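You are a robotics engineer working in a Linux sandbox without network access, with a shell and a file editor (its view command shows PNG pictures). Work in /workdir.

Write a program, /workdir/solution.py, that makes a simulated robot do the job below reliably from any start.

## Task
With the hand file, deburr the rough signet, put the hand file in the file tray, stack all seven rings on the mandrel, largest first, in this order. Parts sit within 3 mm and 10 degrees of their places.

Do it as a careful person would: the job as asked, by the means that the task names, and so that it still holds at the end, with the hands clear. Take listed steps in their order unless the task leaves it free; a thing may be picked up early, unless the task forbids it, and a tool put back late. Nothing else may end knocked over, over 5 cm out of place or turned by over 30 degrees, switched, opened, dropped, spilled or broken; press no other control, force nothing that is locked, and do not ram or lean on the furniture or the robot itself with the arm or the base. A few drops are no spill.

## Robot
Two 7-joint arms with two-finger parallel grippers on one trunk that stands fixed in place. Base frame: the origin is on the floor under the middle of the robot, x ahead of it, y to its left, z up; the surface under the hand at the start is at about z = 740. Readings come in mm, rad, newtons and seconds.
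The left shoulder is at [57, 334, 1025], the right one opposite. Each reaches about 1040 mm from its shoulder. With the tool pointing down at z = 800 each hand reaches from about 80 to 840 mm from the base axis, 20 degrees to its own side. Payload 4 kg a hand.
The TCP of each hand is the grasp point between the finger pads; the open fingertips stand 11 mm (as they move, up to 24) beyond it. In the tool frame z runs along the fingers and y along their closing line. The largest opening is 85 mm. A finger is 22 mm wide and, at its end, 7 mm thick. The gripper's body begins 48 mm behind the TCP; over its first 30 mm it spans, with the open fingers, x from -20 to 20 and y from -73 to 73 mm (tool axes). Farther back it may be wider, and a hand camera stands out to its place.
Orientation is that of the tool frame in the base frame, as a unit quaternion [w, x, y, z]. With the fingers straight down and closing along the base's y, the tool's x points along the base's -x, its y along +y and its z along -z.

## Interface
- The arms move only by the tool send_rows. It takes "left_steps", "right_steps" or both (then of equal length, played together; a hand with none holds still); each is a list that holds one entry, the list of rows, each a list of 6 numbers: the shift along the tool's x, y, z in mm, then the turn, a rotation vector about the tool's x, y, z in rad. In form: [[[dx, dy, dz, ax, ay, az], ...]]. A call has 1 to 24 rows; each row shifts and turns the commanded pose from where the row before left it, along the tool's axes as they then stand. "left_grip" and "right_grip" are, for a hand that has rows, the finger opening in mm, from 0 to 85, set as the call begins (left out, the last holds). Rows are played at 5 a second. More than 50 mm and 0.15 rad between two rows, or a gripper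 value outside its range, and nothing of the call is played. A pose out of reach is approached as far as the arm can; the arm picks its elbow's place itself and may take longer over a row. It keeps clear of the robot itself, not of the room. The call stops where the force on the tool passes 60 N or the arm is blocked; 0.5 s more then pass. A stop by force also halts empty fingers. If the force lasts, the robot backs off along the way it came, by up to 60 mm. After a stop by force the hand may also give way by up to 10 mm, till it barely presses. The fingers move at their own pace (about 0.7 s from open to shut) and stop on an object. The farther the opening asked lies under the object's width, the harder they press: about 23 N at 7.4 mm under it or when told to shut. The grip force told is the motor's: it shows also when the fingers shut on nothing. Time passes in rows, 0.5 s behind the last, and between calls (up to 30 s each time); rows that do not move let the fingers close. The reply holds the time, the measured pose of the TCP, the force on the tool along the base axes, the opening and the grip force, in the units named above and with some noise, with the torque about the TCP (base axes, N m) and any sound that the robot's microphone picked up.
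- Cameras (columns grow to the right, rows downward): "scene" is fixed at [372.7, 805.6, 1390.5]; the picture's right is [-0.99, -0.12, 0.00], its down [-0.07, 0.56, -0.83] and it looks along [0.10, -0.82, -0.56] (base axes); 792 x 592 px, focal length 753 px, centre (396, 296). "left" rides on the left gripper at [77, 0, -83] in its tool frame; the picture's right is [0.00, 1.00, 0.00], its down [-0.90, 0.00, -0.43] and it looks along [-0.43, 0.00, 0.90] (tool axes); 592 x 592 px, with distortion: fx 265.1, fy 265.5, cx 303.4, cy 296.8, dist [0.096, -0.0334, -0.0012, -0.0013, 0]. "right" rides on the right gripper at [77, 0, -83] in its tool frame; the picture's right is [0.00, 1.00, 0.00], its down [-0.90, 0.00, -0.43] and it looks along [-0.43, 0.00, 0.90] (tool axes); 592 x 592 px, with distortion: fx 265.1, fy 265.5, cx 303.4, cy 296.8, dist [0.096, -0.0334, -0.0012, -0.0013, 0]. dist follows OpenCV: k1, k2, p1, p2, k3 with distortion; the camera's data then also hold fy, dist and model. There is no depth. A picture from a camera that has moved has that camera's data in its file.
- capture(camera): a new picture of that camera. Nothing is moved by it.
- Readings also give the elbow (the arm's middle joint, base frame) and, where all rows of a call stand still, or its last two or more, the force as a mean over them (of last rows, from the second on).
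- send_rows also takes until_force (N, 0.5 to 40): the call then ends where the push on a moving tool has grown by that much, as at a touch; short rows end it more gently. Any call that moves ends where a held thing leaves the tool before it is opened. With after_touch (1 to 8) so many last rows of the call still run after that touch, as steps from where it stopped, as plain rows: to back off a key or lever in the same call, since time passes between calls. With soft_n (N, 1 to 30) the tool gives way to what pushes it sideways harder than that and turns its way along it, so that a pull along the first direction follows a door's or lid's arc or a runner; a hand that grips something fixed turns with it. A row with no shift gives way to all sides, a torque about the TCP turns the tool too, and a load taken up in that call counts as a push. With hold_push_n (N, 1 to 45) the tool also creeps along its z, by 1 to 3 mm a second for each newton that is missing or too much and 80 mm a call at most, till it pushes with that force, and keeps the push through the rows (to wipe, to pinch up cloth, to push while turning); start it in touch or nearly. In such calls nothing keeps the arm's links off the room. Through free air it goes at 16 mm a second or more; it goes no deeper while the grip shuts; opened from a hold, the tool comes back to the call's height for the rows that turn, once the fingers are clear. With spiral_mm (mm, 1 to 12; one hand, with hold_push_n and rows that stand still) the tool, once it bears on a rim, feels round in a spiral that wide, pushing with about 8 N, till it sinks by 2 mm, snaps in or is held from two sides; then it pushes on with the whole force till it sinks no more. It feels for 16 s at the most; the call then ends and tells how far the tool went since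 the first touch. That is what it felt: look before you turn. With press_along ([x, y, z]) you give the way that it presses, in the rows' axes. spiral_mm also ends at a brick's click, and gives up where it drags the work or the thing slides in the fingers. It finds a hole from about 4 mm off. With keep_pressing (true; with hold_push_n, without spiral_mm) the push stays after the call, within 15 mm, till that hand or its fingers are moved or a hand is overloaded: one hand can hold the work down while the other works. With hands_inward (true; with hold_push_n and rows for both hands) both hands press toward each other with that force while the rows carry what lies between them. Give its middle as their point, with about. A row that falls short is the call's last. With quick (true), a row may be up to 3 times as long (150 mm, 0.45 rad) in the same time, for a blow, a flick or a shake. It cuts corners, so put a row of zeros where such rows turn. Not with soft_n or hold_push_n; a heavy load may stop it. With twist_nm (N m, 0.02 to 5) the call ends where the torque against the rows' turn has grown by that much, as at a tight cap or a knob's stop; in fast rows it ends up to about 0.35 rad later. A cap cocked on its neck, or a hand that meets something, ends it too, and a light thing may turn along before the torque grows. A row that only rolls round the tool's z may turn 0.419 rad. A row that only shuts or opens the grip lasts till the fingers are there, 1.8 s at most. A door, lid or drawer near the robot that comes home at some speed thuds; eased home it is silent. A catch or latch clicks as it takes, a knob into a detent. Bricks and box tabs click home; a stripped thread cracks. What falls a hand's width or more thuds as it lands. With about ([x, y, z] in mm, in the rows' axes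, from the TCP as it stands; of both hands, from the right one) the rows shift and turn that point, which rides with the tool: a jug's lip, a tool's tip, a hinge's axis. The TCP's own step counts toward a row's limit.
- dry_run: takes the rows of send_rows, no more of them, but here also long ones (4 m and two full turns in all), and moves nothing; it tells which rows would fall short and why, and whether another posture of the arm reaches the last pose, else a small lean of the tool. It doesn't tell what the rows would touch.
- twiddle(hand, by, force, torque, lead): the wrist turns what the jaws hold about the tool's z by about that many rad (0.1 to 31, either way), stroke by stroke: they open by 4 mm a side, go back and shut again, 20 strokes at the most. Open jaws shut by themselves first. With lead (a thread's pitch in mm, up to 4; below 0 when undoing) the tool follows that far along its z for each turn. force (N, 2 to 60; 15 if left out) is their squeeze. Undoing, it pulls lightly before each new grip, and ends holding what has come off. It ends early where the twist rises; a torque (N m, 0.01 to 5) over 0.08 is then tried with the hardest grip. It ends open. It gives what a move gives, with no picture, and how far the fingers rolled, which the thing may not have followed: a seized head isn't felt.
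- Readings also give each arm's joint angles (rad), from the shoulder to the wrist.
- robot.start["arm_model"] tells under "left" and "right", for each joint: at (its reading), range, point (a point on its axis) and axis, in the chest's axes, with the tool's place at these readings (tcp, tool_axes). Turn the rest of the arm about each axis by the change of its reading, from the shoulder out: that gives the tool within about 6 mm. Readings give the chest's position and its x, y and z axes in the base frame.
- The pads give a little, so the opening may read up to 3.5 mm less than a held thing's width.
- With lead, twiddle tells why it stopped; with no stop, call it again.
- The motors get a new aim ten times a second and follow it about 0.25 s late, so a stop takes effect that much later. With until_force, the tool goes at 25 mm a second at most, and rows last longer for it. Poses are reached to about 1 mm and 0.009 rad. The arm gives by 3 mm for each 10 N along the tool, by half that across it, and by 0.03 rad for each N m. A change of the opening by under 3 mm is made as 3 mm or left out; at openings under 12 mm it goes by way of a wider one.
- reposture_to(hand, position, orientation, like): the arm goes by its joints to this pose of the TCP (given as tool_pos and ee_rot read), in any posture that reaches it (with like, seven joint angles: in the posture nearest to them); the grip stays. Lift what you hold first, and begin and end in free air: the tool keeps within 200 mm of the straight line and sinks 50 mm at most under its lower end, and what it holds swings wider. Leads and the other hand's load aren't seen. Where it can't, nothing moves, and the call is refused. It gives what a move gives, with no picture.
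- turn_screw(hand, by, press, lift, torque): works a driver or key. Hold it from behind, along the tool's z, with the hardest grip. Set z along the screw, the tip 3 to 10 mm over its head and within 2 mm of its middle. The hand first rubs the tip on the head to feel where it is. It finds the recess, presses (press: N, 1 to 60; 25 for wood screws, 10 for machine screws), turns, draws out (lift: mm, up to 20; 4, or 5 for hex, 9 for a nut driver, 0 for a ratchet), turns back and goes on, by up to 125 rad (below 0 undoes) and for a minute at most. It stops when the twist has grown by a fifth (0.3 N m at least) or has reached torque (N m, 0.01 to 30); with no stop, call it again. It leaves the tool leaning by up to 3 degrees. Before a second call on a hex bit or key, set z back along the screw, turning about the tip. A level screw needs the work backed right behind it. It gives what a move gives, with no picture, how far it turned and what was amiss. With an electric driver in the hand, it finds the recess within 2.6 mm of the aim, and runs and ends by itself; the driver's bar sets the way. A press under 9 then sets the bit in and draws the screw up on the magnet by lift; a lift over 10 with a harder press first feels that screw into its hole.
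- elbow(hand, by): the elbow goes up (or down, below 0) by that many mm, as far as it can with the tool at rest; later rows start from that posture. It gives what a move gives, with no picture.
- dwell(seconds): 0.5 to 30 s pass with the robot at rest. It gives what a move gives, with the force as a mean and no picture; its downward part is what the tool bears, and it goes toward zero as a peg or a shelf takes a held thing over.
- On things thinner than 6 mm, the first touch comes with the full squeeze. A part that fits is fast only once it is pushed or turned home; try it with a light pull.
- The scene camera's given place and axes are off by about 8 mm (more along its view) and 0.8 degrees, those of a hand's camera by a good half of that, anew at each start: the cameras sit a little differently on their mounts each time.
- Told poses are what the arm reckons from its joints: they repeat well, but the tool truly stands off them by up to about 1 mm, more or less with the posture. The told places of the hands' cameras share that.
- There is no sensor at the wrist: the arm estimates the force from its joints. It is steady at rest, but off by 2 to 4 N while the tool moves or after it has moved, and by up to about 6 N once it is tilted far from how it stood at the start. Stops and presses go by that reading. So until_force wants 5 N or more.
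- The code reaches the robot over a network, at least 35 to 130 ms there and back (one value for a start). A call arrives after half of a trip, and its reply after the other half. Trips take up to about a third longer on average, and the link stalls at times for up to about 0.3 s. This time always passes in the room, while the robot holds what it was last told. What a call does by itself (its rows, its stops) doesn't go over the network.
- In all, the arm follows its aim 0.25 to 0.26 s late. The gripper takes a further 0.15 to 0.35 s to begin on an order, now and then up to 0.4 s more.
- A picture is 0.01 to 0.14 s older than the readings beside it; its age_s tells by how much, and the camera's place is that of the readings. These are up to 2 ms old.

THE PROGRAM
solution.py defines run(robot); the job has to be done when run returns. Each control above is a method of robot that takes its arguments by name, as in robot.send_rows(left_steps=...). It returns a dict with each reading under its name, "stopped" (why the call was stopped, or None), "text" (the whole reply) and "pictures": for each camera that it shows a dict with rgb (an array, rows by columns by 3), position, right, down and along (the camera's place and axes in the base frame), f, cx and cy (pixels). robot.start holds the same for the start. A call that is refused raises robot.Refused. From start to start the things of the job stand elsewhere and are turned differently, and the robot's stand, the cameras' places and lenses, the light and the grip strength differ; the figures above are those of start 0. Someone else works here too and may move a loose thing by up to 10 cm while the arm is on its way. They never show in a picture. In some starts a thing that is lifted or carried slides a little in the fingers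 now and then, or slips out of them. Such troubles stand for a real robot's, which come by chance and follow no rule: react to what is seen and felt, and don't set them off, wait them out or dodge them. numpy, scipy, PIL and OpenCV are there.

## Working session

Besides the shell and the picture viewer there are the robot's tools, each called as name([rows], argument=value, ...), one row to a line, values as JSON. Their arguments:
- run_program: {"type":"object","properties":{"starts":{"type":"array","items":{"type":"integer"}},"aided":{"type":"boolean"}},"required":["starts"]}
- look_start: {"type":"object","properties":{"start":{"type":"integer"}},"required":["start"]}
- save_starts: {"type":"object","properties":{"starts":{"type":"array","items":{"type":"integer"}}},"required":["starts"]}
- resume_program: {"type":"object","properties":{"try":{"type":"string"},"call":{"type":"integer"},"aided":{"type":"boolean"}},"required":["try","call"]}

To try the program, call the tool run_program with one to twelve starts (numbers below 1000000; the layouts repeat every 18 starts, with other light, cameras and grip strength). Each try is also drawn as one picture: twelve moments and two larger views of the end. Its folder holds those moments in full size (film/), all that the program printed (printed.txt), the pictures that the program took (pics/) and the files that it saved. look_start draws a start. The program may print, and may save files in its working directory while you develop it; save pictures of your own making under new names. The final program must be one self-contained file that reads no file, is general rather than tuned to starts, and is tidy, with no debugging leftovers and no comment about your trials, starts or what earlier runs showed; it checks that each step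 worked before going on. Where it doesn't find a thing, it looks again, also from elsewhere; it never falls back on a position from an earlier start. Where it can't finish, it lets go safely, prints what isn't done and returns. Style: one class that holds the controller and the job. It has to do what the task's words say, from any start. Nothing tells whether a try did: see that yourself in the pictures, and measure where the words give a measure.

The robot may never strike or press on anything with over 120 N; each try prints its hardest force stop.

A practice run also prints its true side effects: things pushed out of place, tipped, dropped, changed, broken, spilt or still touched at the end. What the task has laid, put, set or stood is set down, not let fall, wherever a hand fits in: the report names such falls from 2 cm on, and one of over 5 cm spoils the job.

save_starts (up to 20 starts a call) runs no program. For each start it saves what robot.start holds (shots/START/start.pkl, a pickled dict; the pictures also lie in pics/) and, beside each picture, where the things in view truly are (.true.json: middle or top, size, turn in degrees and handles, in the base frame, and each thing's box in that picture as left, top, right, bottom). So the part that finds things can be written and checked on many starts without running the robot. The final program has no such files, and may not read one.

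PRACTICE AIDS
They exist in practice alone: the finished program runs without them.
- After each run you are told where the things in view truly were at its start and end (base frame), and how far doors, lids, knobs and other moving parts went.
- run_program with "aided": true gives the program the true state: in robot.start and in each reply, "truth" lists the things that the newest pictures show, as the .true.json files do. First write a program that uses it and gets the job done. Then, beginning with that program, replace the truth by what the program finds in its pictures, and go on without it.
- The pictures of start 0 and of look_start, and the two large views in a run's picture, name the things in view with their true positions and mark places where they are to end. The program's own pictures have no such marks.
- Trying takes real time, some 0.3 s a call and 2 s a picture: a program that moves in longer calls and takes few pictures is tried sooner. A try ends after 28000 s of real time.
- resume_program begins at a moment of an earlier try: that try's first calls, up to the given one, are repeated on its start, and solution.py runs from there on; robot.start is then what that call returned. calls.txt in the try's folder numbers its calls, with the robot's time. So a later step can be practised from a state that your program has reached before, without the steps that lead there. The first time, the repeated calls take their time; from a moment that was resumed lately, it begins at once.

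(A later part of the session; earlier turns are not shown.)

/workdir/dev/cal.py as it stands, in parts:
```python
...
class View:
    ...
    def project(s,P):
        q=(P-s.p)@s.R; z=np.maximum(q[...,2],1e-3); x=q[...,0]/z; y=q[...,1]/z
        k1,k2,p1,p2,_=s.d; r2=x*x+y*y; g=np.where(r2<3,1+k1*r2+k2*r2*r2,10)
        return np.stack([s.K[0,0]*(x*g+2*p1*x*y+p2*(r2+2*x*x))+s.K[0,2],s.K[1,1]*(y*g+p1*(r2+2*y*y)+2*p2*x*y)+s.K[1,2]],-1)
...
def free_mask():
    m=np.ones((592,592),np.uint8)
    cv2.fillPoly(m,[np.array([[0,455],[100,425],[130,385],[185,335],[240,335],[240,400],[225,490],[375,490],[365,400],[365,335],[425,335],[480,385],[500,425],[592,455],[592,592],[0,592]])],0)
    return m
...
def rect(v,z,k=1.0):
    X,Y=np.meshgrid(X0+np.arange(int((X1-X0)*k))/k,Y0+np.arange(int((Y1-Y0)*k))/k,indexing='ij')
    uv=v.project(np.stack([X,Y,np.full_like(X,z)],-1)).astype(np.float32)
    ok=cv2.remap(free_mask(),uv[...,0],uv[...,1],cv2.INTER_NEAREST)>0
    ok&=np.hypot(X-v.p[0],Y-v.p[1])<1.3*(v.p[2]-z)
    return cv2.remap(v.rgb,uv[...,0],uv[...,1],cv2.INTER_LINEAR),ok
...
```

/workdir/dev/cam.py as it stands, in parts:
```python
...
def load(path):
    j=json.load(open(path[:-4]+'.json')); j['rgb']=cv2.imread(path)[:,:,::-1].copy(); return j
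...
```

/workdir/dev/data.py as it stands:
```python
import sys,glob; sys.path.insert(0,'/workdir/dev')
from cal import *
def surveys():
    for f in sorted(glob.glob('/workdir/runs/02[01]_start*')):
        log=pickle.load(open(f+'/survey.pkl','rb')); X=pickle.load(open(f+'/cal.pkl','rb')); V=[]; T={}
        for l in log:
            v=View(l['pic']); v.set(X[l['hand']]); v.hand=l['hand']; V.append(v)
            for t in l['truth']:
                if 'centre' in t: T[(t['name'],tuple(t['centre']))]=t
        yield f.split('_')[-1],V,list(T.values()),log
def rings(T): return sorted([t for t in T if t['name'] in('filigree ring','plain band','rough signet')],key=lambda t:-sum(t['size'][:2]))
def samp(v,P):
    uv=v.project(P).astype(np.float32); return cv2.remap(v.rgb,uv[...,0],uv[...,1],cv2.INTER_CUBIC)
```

View /tmp/a.png

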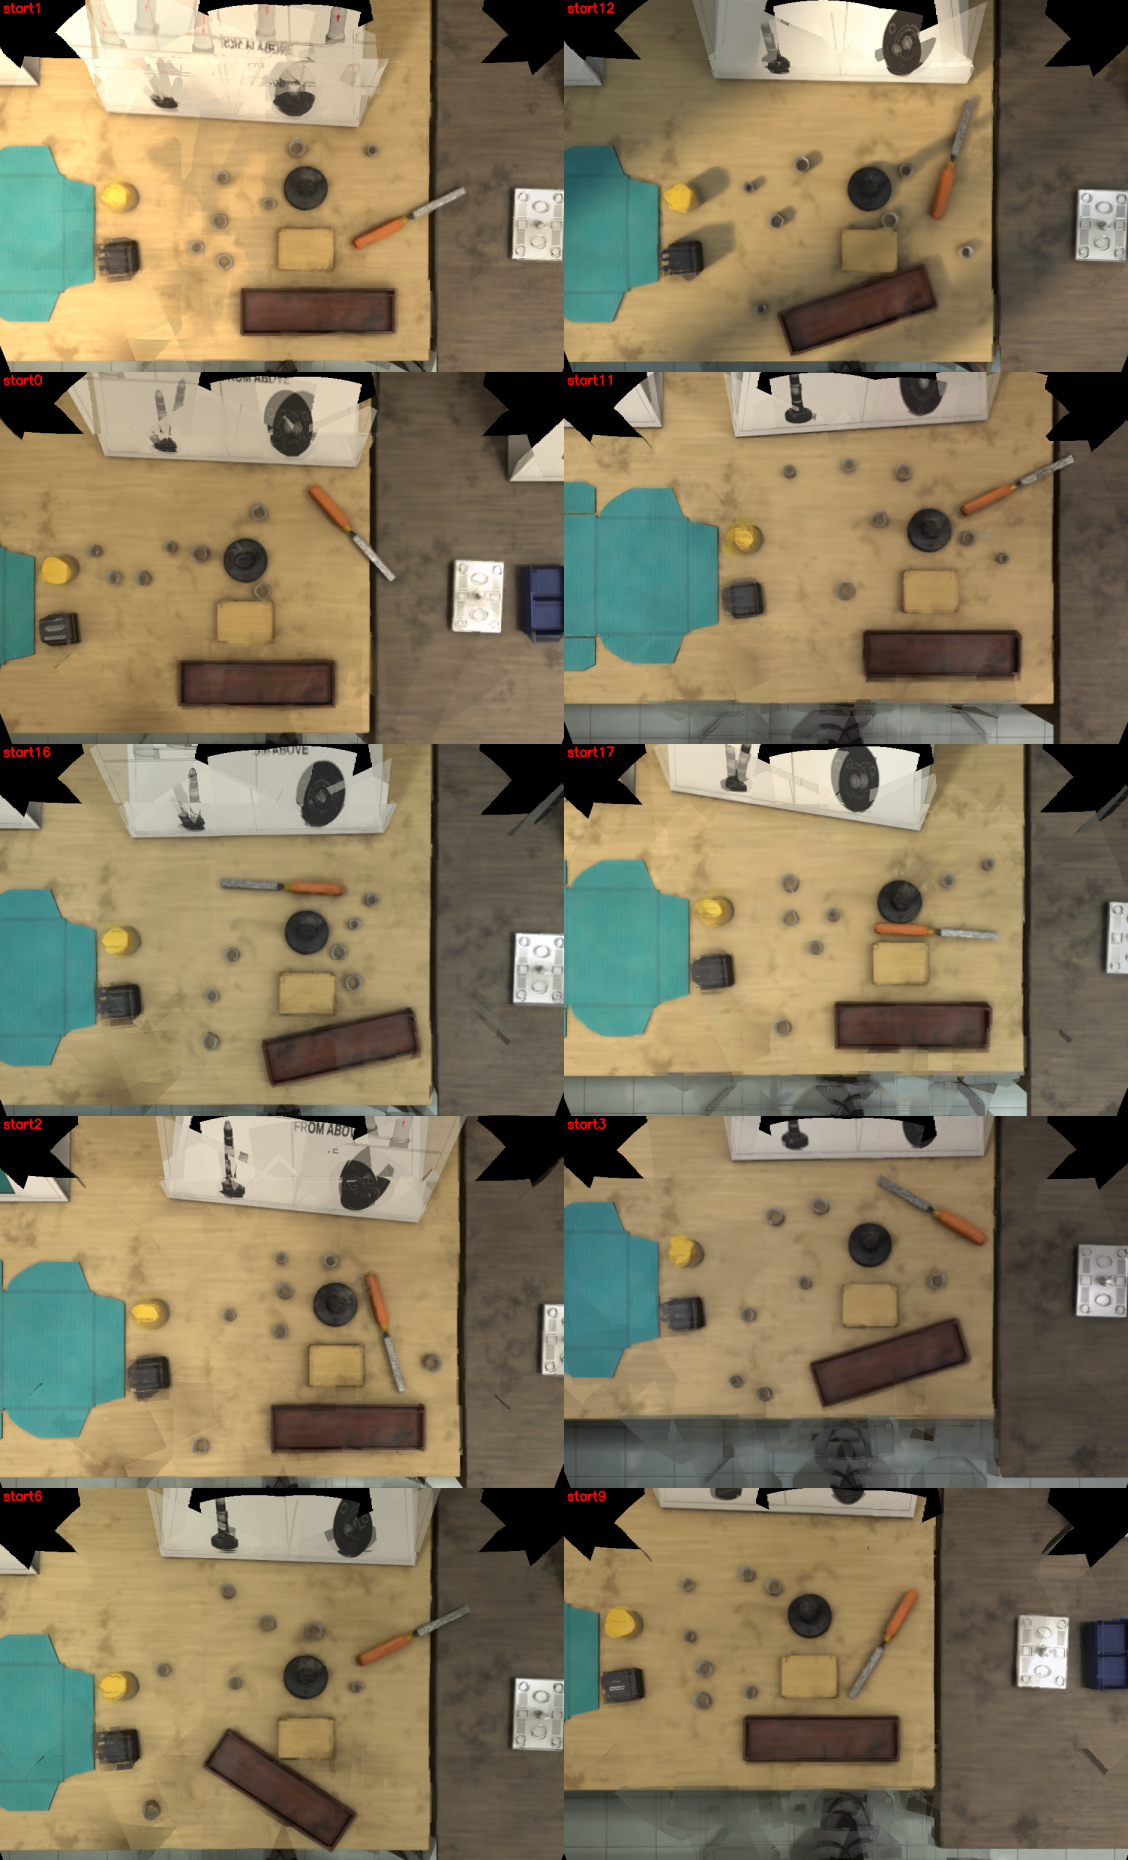

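```bash
cd /workdir; cat > dev/rd.py <<'E'
import sys; sys.path.insert(0,'/workdir/dev')
from data import *
import cal,warnings; warnings.simplefilter('ignore')
RAD=np.array([27,25.5,24,22.5,21,19.5,18])/2-0.65
def ring_score(L,r,k,gap=1.7,n=32):
    h,w=L.shape; m=int((r+gap)*k)+3; P=cv2.copyMakeBorder(L,m,m,m,m,cv2.BORDER_REPLICATE); S=np.zeros_like(L)
    for a in np.arange(n)*2*np.pi/n:
        def sh(q): return cv2.getRectSubPix(P,(w,h),(m+(w-1)/2+q*k*np.sin(a),m+(h-1)/2+q*k*np.cos(a)))
        S+=np.clip(sh(r)-np.maximum(sh(r-gap),sh(r+gap)),-0.1,0.15)
    return S/n
if __name__=='__main__':
  for name,V,T,log in surveys():
    V=[v for i,v in enumerate(V) if i%12 in (0,1,2,3,4,5,6,8,9)]
    t0=time.time();k=1.5
    S=[]
    for v in V:
        im,ok=rect(v,750.7,k); f=np.log(im[...,2].astype(np.float32)+8); f-=cv2.GaussianBlur(f,(0,0),8); f[~ok]=np.nan; S.append(f)
    L=np.nan_to_num(np.nanmean(np.clip(np.array(S),-.6,.6),0)).astype(np.float32)
    cv2.imwrite(f'/tmp/L{name}.png',np.clip(128+L*250,0,255).astype(np.uint8))
    SS=np.array([ring_score(L,r,k) for r in RAD]); M=SS.max(0); out=[]
    R=rings(T)
    for i in range(10):
        u,w=np.unravel_index(M.argmax(),M.shape); p=np.array([cal.X0+u/k,cal.Y0+w/k]); d=[np.linalg.norm(p-t['centre'][:2]) for t in R]
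        out.append(f"{M[u,w]:.3f}:{SS[:,u,w].argmax()}/"+(f"{np.argmin(d)}({min(d):.1f})" if min(d)<5 else '--')); cv2.circle(M,(w,u),int(16*k),-1,-1)
    print(name,f'{time.time()-t0:.1f}',*out)
E
python dev/rd.py
```

```text
start1 1.3 0.150:6/6(0.0) 0.143:1/1(0.5) 0.133:5/5(0.3) 0.129:3/3(0.7) 0.125:4/4(0.5) 0.119:0/0(1.0) 0.093:2/2(0.5) 0.026:6/-- 0.017:3/-- 0.016:5/--
start12 1.3 0.149:1/0(0.7) 0.148:3/3(0.5) 0.144:5/5(0.9) 0.130:6/6(1.1) 0.119:4/4(1.9) 0.110:2/1(1.2) 0.095:2/2(1.1) 0.027:6/-- 0.020:2/-- 0.017:3/--
start0 1.2 0.150:2/1(0.7) 0.148:6/6(0.7) 0.134:5/5(0.5) 0.132:0/0(0.0) 0.123:4/4(1.1) 0.121:4/3(0.7) 0.112:2/2(0.3) 0.024:5/-- 0.023:3/-- 0.019:1/--
start11 1.1 0.150:5/5(0.5) 0.149:3/3(0.7) 0.146:2/1(0.3) 0.146:0/0(0.7) 0.143:6/6(0.7) 0.135:4/4(1.2) 0.105:2/2(1.3) 0.018:6/-- 0.016:6/-- 0.015:6/--
start16 1.0 0.149:3/3(1.7) 0.148:4/4(1.7) 0.147:6/6(1.7) 0.145:5/5(2.0) 0.136:1/0(1.7) 0.130:1/1(1.3) 0.111:2/2(1.5) 0.025:5/-- 0.019:6/-- 0.016:2/--
start17 1.1 0.150:1/1(0.7) 0.150:5/5(0.5) 0.144:4/4(0.7) 0.142:3/3(1.0) 0.139:0/0(0.5) 0.133:6/6(0.9) 0.112:2/2(0.5) 0.024:6/-- 0.015:0/-- 0.015:6/--
start2 1.2 0.150:5/5(0.7) 0.150:6/6(1.4) 0.149:4/4(1.4) 0.138:3/3(0.3) 0.136:0/0(1.4) 0.134:1/1(0.0) 0.113:2/2(0.9) 0.038:3/-- 0.030:2/-- 0.027:3/--
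start3 1.2 0.150:4/4(0.3) 0.147:5/5(0.7) 0.144:6/6(0.5) 0.140:3/3(0.3) 0.131:1/0(0.5) 0.119:2/2(1.0) 0.116:2/1(0.3) 0.018:4/-- 0.018:4/-- 0.013:3/--
start6 1.1 0.150:4/4(1.2) 0.146:1/1(2.4) 0.145:5/5(1.2) 0.126:6/6(1.7) 0.125:4/3(1.7) 0.093:0/0(1.0) 0.065:2/2(1.9) 0.028:3/-- 0.022:4/-- 0.018:6/--
start9 1.1 0.141:6/6(0.5) 0.138:5/5(1.1) 0.138:2/1(1.4) 0.135:4/4(1.4) 0.125:1/0(1.4) 0.119:4/3(1.5) 0.114:2/2(1.2) 0.029:4/-- 0.023:3/-- 0.021:6/--
```

```bash
cd /workdir; cat > /tmp/c.py <<'E'
import sys; sys.path.insert(0,'/workdir/dev')
from data import *
rows=[]
for name,V,T,log in surveys():
    V=[v for i,v in enumerate(V) if i%12 in (0,1,2,3,4,5,6,8,9)]
    row=[]
    for t in rings(T):
        c=np.array(t['centre'][:2]); g=(np.arange(144)-71.5)/4; X,Y=np.meshgrid(c[0]+g,c[1]+g,indexing='ij')
        P=np.stack([X,Y,0*X+750.7],-1); S=[]
        for v in V:
            uv=v.project(np.r_[c,750]); 
            if np.hypot(*(c-v.p[:2]))>0.8*(v.p[2]-750) or not (10<uv[0]<582 and 10<uv[1]<582) or not free_mask()[int(uv[1]),int(uv[0])]: continue
            f=np.log(samp(v,P)[...,2].astype(np.float32)+8); S.append(f-f.mean())
        im=np.clip(128+np.mean(S,0)*200,0,255).astype(np.uint8); cv2.putText(im,f"{len(S)} {t['yaw']:.0f}",(2,12),0,0.4,255,1); row.append(im)
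    rows.append(np.hstack(row))
cv2.imwrite('/tmp/a.png',np.vstack(rows))
E
python /tmp/c.py
```

```text
(no output)
```

View /tmp/a.png

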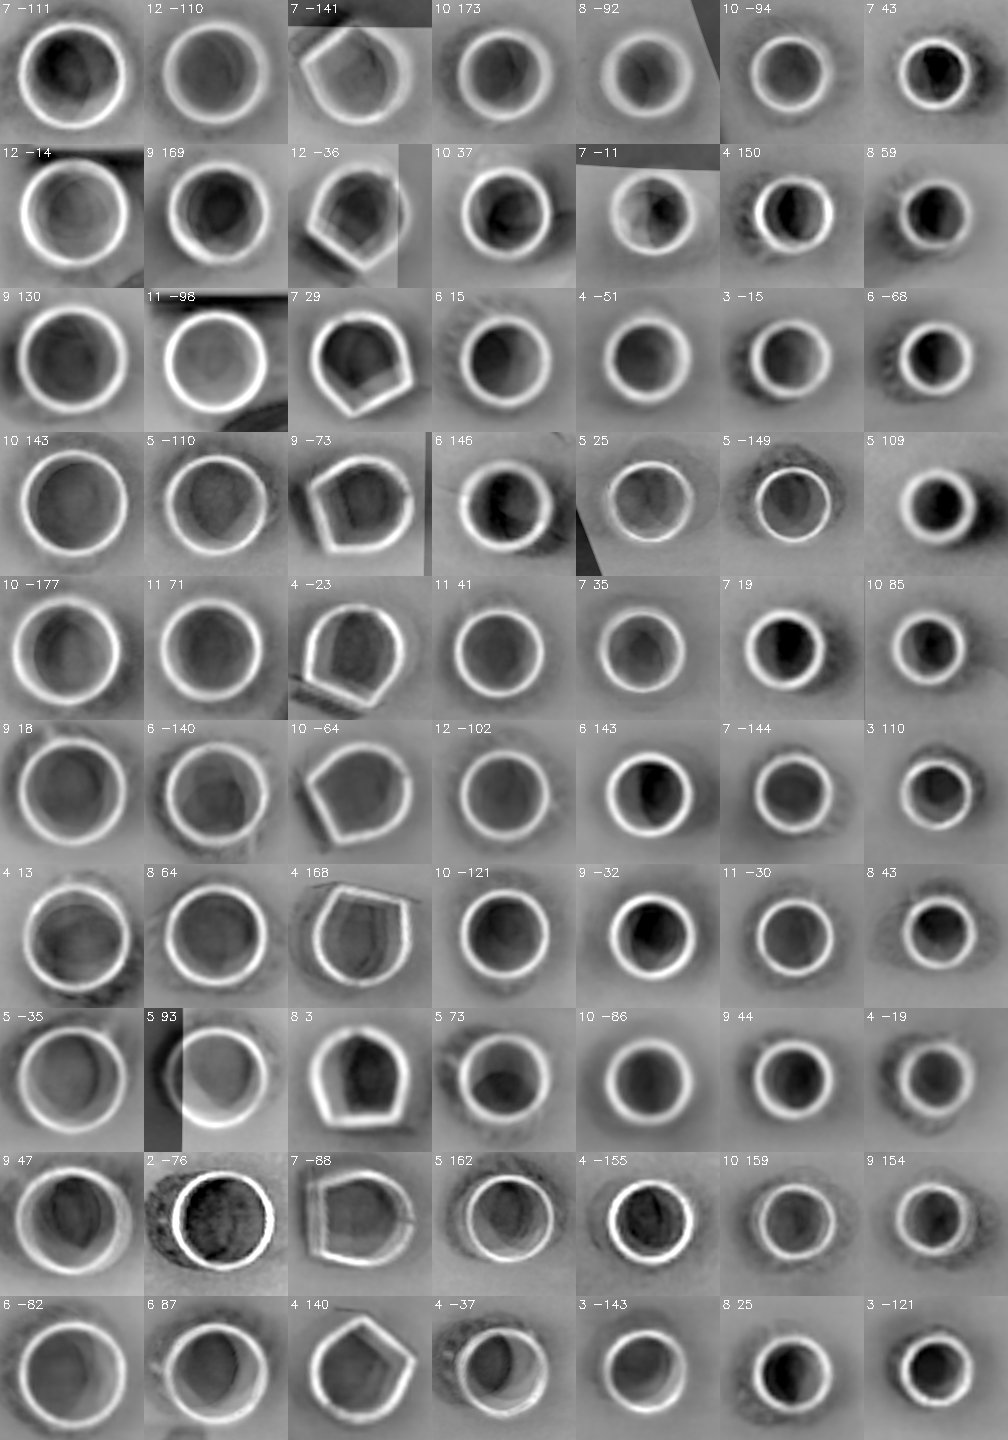

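```bash
cd /workdir; cat > /tmp/c.py <<'E'
import sys; sys.path.insert(0,'/workdir/dev')
from data import *
from scipy.optimize import minimize
from scipy.ndimage import map_coordinates
np.set_printoptions(precision=2,suppress=True,linewidth=170)
def outline(R,face=None,half=None,n=72):
    a=(np.arange(n)+.5)*2*np.pi/n-np.pi; N=np.c_[np.cos(a),np.sin(a)]; r=np.full(n,R)
    if face is not None:
        ca=np.arctan2(half,face); ta=ca+np.arccos(R/np.hypot(face,half))
        f=abs(a)<ca; k=~f&(abs(a)<ta); U=N.copy()
        r[f]=face/np.cos(a[f]); r[k]=R/np.cos(abs(a[k])-ta)
        N[f]=[1,0]; N[k]=np.c_[np.cos(ta)+0*a[k],np.sin(ta)*np.sign(a[k])]
        return U*r[:,None],N
    return N*R,N
def score(L,c,yaw,P,N,gap=1.6):
    M=np.array([[np.cos(yaw),np.sin(yaw)],[-np.sin(yaw),np.cos(yaw)]]); P=P@M+c; N=N@M
    s=[map_coordinates(L,((P+g*N)*4+71.5).T,order=1,mode='nearest') for g in (-gap,0,gap)]
    return np.tanh((s[1]-np.maximum(s[0],s[2]))/0.2).mean()
A=[];D=[]
for name,V,T,log in surveys():
  V=[v for i,v in enumerate(V) if i%12 in (0,1,2,3,4,5,6,8,9)]
  for h in ('left','right'):
    row=[];E=[]
    for i,t in enumerate(rings(T)):
        c=np.array(t['centre'][:2]); g=(np.arange(144)-71.5)/4; X,Y=np.meshgrid(c[0]+g,c[1]+g,indexing='ij')
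        P=np.stack([X,Y,0*X+750.5],-1); S=[]
        for v in V:
            uv=v.project(np.r_[c,750]); 
            if v.hand!=h or np.hypot(*(c-v.p[:2]))>0.8*(v.p[2]-750) or not (10<uv[0]<582 and 10<uv[1]<582) or not free_mask()[int(uv[1]),int(uv[0])]: continue
            f=np.log(samp(v,P)[...,2].astype(np.float32)+8); S.append(f-f.mean())
        if len(S)<2: row.append(np.nan); continue
        L=np.mean(S,0)
        st=[np.array([a,b]) for a in(-1.2,0,1.2) for b in (-1.2,0,1.2)]
        if i==2:
            f=lambda x:-score(L,x[:2],x[2]/10,*outline(*x[3:])); x0=[np.radians(t['yaw'])*10,11,11,8]
        else: f=lambda x:-score(L,x[:2],0,*outline(x[2])); x0=[12.8-.75*i]
        x=min((np.r_[s,x0] for s in st),key=f); r=minimize(f,x,method='Nelder-Mead',options=dict(initial_simplex=np.r_[[x],x+np.eye(len(x))*.5]))
        E.append(r.x[:2]); row.append(r.x[3 if i==2 else 2])
        if i==2: D.append(np.r_[r.x[3:],np.degrees(r.x[2]/10)-t['yaw'],-r.fun, r.x[:2]@[np.cos(r.x[2]/10),np.sin(r.x[2]/10)]])
    print(name,h,2*np.array(row),np.mean(E,0),np.std(E,0)); A.append(row)
print(2*np.nanmean(A,0),2*np.nanstd(A,0)); print(np.array(D)); print(np.mean(D,0))
E
python /tmp/c.py
```

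```text
start1 left [25.02 23.55 22.58 20.61 19.42 17.72   nan] [0.35 0.53] [0.3  0.29]
start1 right [25.11 23.52 22.32 20.58   nan 17.62 16.44] [ 0.76 -0.59] [0.25 0.25]
start12 left [24.77 23.49 22.86 20.73   nan 17.65 16.56] [-0.33  0.63] [0.37 0.34]
start12 right [24.73 23.69 22.54 20.76 19.53   nan   nan] [-1.41  0.71] [0.48 0.41]
start0 left [25.18 23.39 22.33 20.67 19.33 17.65 16.23] [-0.3  -0.02] [0.32 0.22]
start0 right [25.04 23.39 22.39   nan   nan   nan   nan] [ 0.38 -0.19] [0.29 0.2 ]
start11 left [25.08   nan 22.29   nan 19.44 17.42   nan] [-0.15  0.85] [0.37 0.54]
start11 right [25.02 23.42 22.6  20.74 19.26   nan 16.33] [0.25 0.07] [0.24 0.38]
start16 left [25.12 23.63 22.41 20.56 19.53   nan 16.18] [ 1.   -1.43] [0.29 0.34]
start16 right [24.9  23.57   nan 20.63   nan 17.77 16.35] [-0.02 -1.54] [0.29 0.3 ]
start17 left [25.15 23.61 22.68 20.68   nan 17.73   nan] [-0.12  0.46] [0.38 0.26]
start17 right [25.   23.55 22.53 20.6  19.44 17.61 16.2 ] [0.84 0.29] [0.36 0.14]
start2 left [  nan 23.61 22.36 20.81 19.45 17.69 16.4 ] [0.1  0.59] [0.45 0.47]
start2 right [25.03 23.65   nan 20.66 19.43 17.77 16.43] [-0.29  0.69] [0.44 0.3 ]
start3 left [24.96 23.54 21.98 20.62 19.47 17.72 16.46] [-0.11  0.32] [0.36 0.14]
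start3 right [  nan   nan 22.38   nan 19.56 17.75   nan] [-0.74  0.3 ] [0.54 0.32]
start6 left [25.13 23.42 22.38 20.54 19.46 17.55 16.31] [-0.78  1.46] [0.31 0.31]
start6 right [25.11   nan 22.48   nan   nan 17.64 16.34] [-1.18 -0.77] [0.44 0.28]
start9 left [25.07 23.56 22.39 20.49 19.25 17.8  16.18] [ 1.27 -0.04] [0.38 0.3 ]
start9 right [nan nan nan nan nan nan nan] nan nan
[25.03 23.54 22.44 20.65 19.43 17.67 16.34] [0.12 0.09 0.18 0.09 0.09 0.1  0.11]
[[11.29 10.88  7.65  1.51  0.77 -0.97]
 [11.16 11.1   8.05 -0.66  0.98 -0.32]
 [11.43 10.88  7.98  0.4   0.77 -1.08]
 [11.27 11.24  8.31  1.    0.6  -1.96]
 [11.17 11.32  7.89 -0.65  0.97 -0.47]
 [11.19 11.09  7.93 -1.04  0.98  0.15]
 [11.15 11.38  8.21  0.22  0.98 -1.7 ]
 [11.3  10.94  8.08  0.55  0.89 -0.52]
 [11.2  11.27  7.96  0.31  0.98  1.21]
 [11.34 11.03  8.12  0.68  0.95 -1.09]
 [11.27 10.85  8.16  1.78  0.93 -0.24]
 [11.18 11.11  8.12 -0.33  0.98 -0.61]
 [10.99 11.31  7.96  0.63  0.93 -0.65]
 [11.19 11.2   8.02 -0.5   0.94 -1.49]
 [11.19 11.1   8.04 -0.81  0.98 -1.62]
 [11.24 10.73  8.04  0.11  0.96  1.  ]
 [11.19 11.18  7.99  0.29  0.97 -1.14]]
[11.22 11.1   8.03  0.21  0.91 -0.68]
numpy/_core/fromnumeric.py:3860: RuntimeWarning: Mean of empty slice.
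  return _methods._mean(a, axis=axis, dtype=dtype,
numpy/_core/_methods.py:144: RuntimeWarning: invalid value encountered in scalar divide
  ret = ret.dtype.type(ret / rcount)
numpy/_core/_methods.py:222: RuntimeWarning: Degrees of freedom <= 0 for slice
  ret = _var(a, axis=axis, dtype=dtype, out=out, ddof=ddof,
numpy/_core/_methods.py:180: RuntimeWarning: invalid value encountered in divide
  arrmean = um.true_divide(arrmean, div, out=arrmean,
numpy/_core/_methods.py:214: RuntimeWarning: invalid value encountered in scalar divide
  ret = ret.dtype.type(ret / rcount)
```

```bash
cd /workdir; cat > /tmp/c.py <<'E'
import pickle,numpy as np
np.set_printoptions(precision=1,suppress=True,linewidth=170)
for n in range(18):
    s=pickle.load(open(f'shots/{n}/start.pkl','rb'))
    print(n,s['chest position'],*[np.array(s[h+k]) for h in('left','right') for k in('_tool_pos','_joint angles')])
print(s.keys()); print(s['arm_model']['left']); print(s['left_ee_rot'],s['chest axes'])
E
python /tmp/c.py; ls runs/018*/pics runs/017*/pics | head -40
```

```text
0 [-0.0, -0.1, 1025.0] [ 404.5  217.8 1095. ] [-0.7  0.5 -1.5  1.5  0.5  1.6  2.3] [ 440.  -132.9 1078. ] [-0.   0.4 -0.7  1.4  0.2  1.5  2.4]
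1 [0.1, -0.1, 1025.0] [ 425.7  173.2 1129.3] [-0.2  0.3 -0.9  1.3  0.2  1.6  2.5] [ 415.7 -196.7 1117.1] [-0.4  0.3 -1.1  1.4  0.3  1.6  2.5]
2 [-0.1, 0.1, 1024.8] [ 511.5  183.  1048.1] [-0.1  0.5 -0.6  1.3  0.3  1.4  2.6] [ 410.7 -207.2 1116.1] [-0.6  0.4 -1.3  1.5  0.3  1.6  2.4]
3 [0.1, -0.1, 1024.7] [ 427.3  170.1 1088. ] [-0.   0.3 -0.6  1.5  0.1  1.5  2.6] [ 427.4 -169.  1134.9] [-0.   0.3 -0.6  1.3  0.1  1.6  2.6]
4 [-0.1, -0.1, 1024.7] [ 491.7  232.9 1056.1] [-0.1  0.4 -0.5  1.4  0.2  1.4  2.8] [ 427.5 -168.5 1142.7] [ 0.1  0.2 -0.4  1.3  0.1  1.6  2.6]
5 [-0.0, -0.1, 1024.7] [ 429.9  163.1 1124.8] [ 0.1  0.2 -0.4  1.3  0.1  1.6  2.6] [ 428.8 -165.1 1128.6] [-0.   0.3 -0.6  1.3  0.2  1.6  2.6]
6 [-0.0, 0.2, 1024.8] [ 493.8  227.2 1047.1] [-0.4  0.5 -1.   1.4  0.4  1.4  2.5] [ 432.3 -157.2 1124.5] [-0.   0.3 -0.7  1.3  0.2  1.6  2.5]
7 [-0.1, 0.0, 1024.8] [ 433.4  154.6 1075.4] [-0.2  0.4 -1.   1.5  0.3  1.5  2.4] [ 439.2 -133.9 1108.5] [ 0.1  0.3 -0.6  1.3  0.2  1.5  2.5]
8 [-0.1, 0.1, 1024.9] [ 442.5  125.3 1132.4] [ 0.2  0.3 -0.5  1.2  0.2  1.6  2.5] [ 415.  -197.4 1088.9] [-0.5  0.3 -1.1  1.5  0.3  1.5  2.5]
9 [-0.3, -0.1, 1024.6] [ 462.3  285.5 1080.7] [-0.2  0.2 -0.4  1.5  0.1  1.4  2.9] [ 443.2 -121.8 1118.5] [ 0.1  0.3 -0.6  1.3  0.2  1.6  2.5]
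10 [0.1, 0.1, 1025.0] [ 363.   101.5 1141.4] [ 0.7  0.2  0.   1.4 -0.   1.6  2.5] [ 415.7 -196.6 1140.8] [-0.3  0.2 -0.9  1.4  0.2  1.6  2.6]
11 [0.2, 0.2, 1024.7] [ 367.3   82.3 1153.4] [ 0.6  0.2 -0.1  1.3  0.   1.6  2.5] [ 431.1 -331.7 1087.8] [ 2.1 -0.6  1.4  1.6  0.6  1.6  2.5]
12 [0.2, -0.2, 1024.9] [ 353.7  130.  1150.8] [ 0.2  0.1 -0.4  1.4  0.1  1.6  2.5] [ 427.6 -168.7 1070.4] [-0.2  0.3 -0.9  1.5  0.3  1.4  2.5]
13 [0.1, -0.0, 1024.7] [ 442.7  125.2 1081.8] [ 0.1  0.3 -0.5  1.4  0.2  1.5  2.5] [ 395.8 -234.1 1142.1] [-0.8  0.4 -1.6  1.4  0.5  1.7  2.4]
14 [0.0, 0.1, 1024.9] [ 368.1   79.3 1146.8] [ 0.7  0.2  0.1  1.3 -0.   1.6  2.5] [ 405.  -218.  1092.3] [-0.6  0.3 -1.3  1.6  0.3  1.5  2.5]
15 [-0.2, -0.2, 1024.9] [ 483.9  247.1 1072.5] [-0.1  0.3 -0.4  1.4  0.1  1.4  2.8] [ 450.9  -88.8 1062.3] [ 0.3  0.4 -0.4  1.3  0.2  1.4  2.5]
16 [0.0, 0.1, 1024.8] [ 415.5  197.7 1100.6] [-0.5  0.4 -1.3  1.5  0.4  1.6  2.4] [ 431.2 -159.8 1118.1] [-0.   0.3 -0.7  1.4  0.2  1.6  2.5]
17 [-0.1, 0.0, 1024.7] [ 450.4   92.2 1124.9] [ 0.3  0.4 -0.3  1.2  0.1  1.6  2.5] [ 415.  -198.3 1104.3] [-0.5  0.4 -1.3  1.5  0.4  1.6  2.4]
dict_keys(['stopped', 'text', 't', 'left_tool_pos', 'left_ee_rot', 'left_contact_force', 'left_wrist_torque', 'left_grip_width', 'left_grip_force', 'left_joint angles', 'left_elbow', 'right_tool_pos', 'right_ee_rot', 'right_contact_force', 'right_wrist_torque', 'right_grip_width', 'right_grip_force', 'right_joint angles', 'right_elbow', 'chest position', 'chest axes', 'pictures', 'arm_model'])
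{'at': [0.33074, 0.37001, -0.344, 1.16989, 0.12305, 1.62141, 2.49512], 'range': [[-3.05433, 3.05433], [-2.19911, 2.19911], [-3.05433, 3.05433], [0.03491, 2.53073], [-3.05433, 3.05433], [-2.04204, 2.04204], [-3.05433, 3.05433]], 'point': [[60.0, 330.0, -128.4], [61.7, 335.1, 0.0], [135.8, 316.4, 196.1], [203.9, 286.7, 393.1], [366.1, 156.2, 404.4], [450.4, 92.3, 409.7], [450.4, 92.2, 242.2]], 'axis': [[0.0, 0.0, -1.0], [0.3248, 0.9458, 0.0], [0.342, -0.1175, 0.9323], [0.6032, 0.7882, -0.122], [0.7969, -0.602, 0.0505], [0.6027, 0.7979, 0.0006], [0.0002, 0.0006, -1.0]], 'slides': [False, False, False, False, False, False, False], 'tcp': [450.4, 92.3, 100.2], 'tool_axes': [[-1.0, 0.0004, -0.0002], [0.0004, 1.0, 0.0006], [0.0002, 0.0006, -1.0]]}
[0.0, 0.0, 1.0, 0.0] [[1.0, 0.0, 0.0], [0.0, 1.0, 0.0], [0.0, 0.0, 1.0]]
runs/017_start12/pics:
000_left.json
000_left.png
000_right.json
000_right.png
000_scene.json
000_scene.png
003_left.json
003_left.png
005_left.json
005_left.png
008_left.json
008_left.png
010_left.json
010_left.png
023_left.json
023_left.png
026_left.json
026_left.png
029_left.json
029_left.png
033_right.json
033_right.png
035_right.json
035_right.png
037_right.json
037_right.png
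039_right.json
039_right.png
042_right.json
042_right.png
045_right.json
045_right.png
049_right.json
049_right.png
051_right.json
051_right.png
052_left.json
052_left.png
053_scene.json
```

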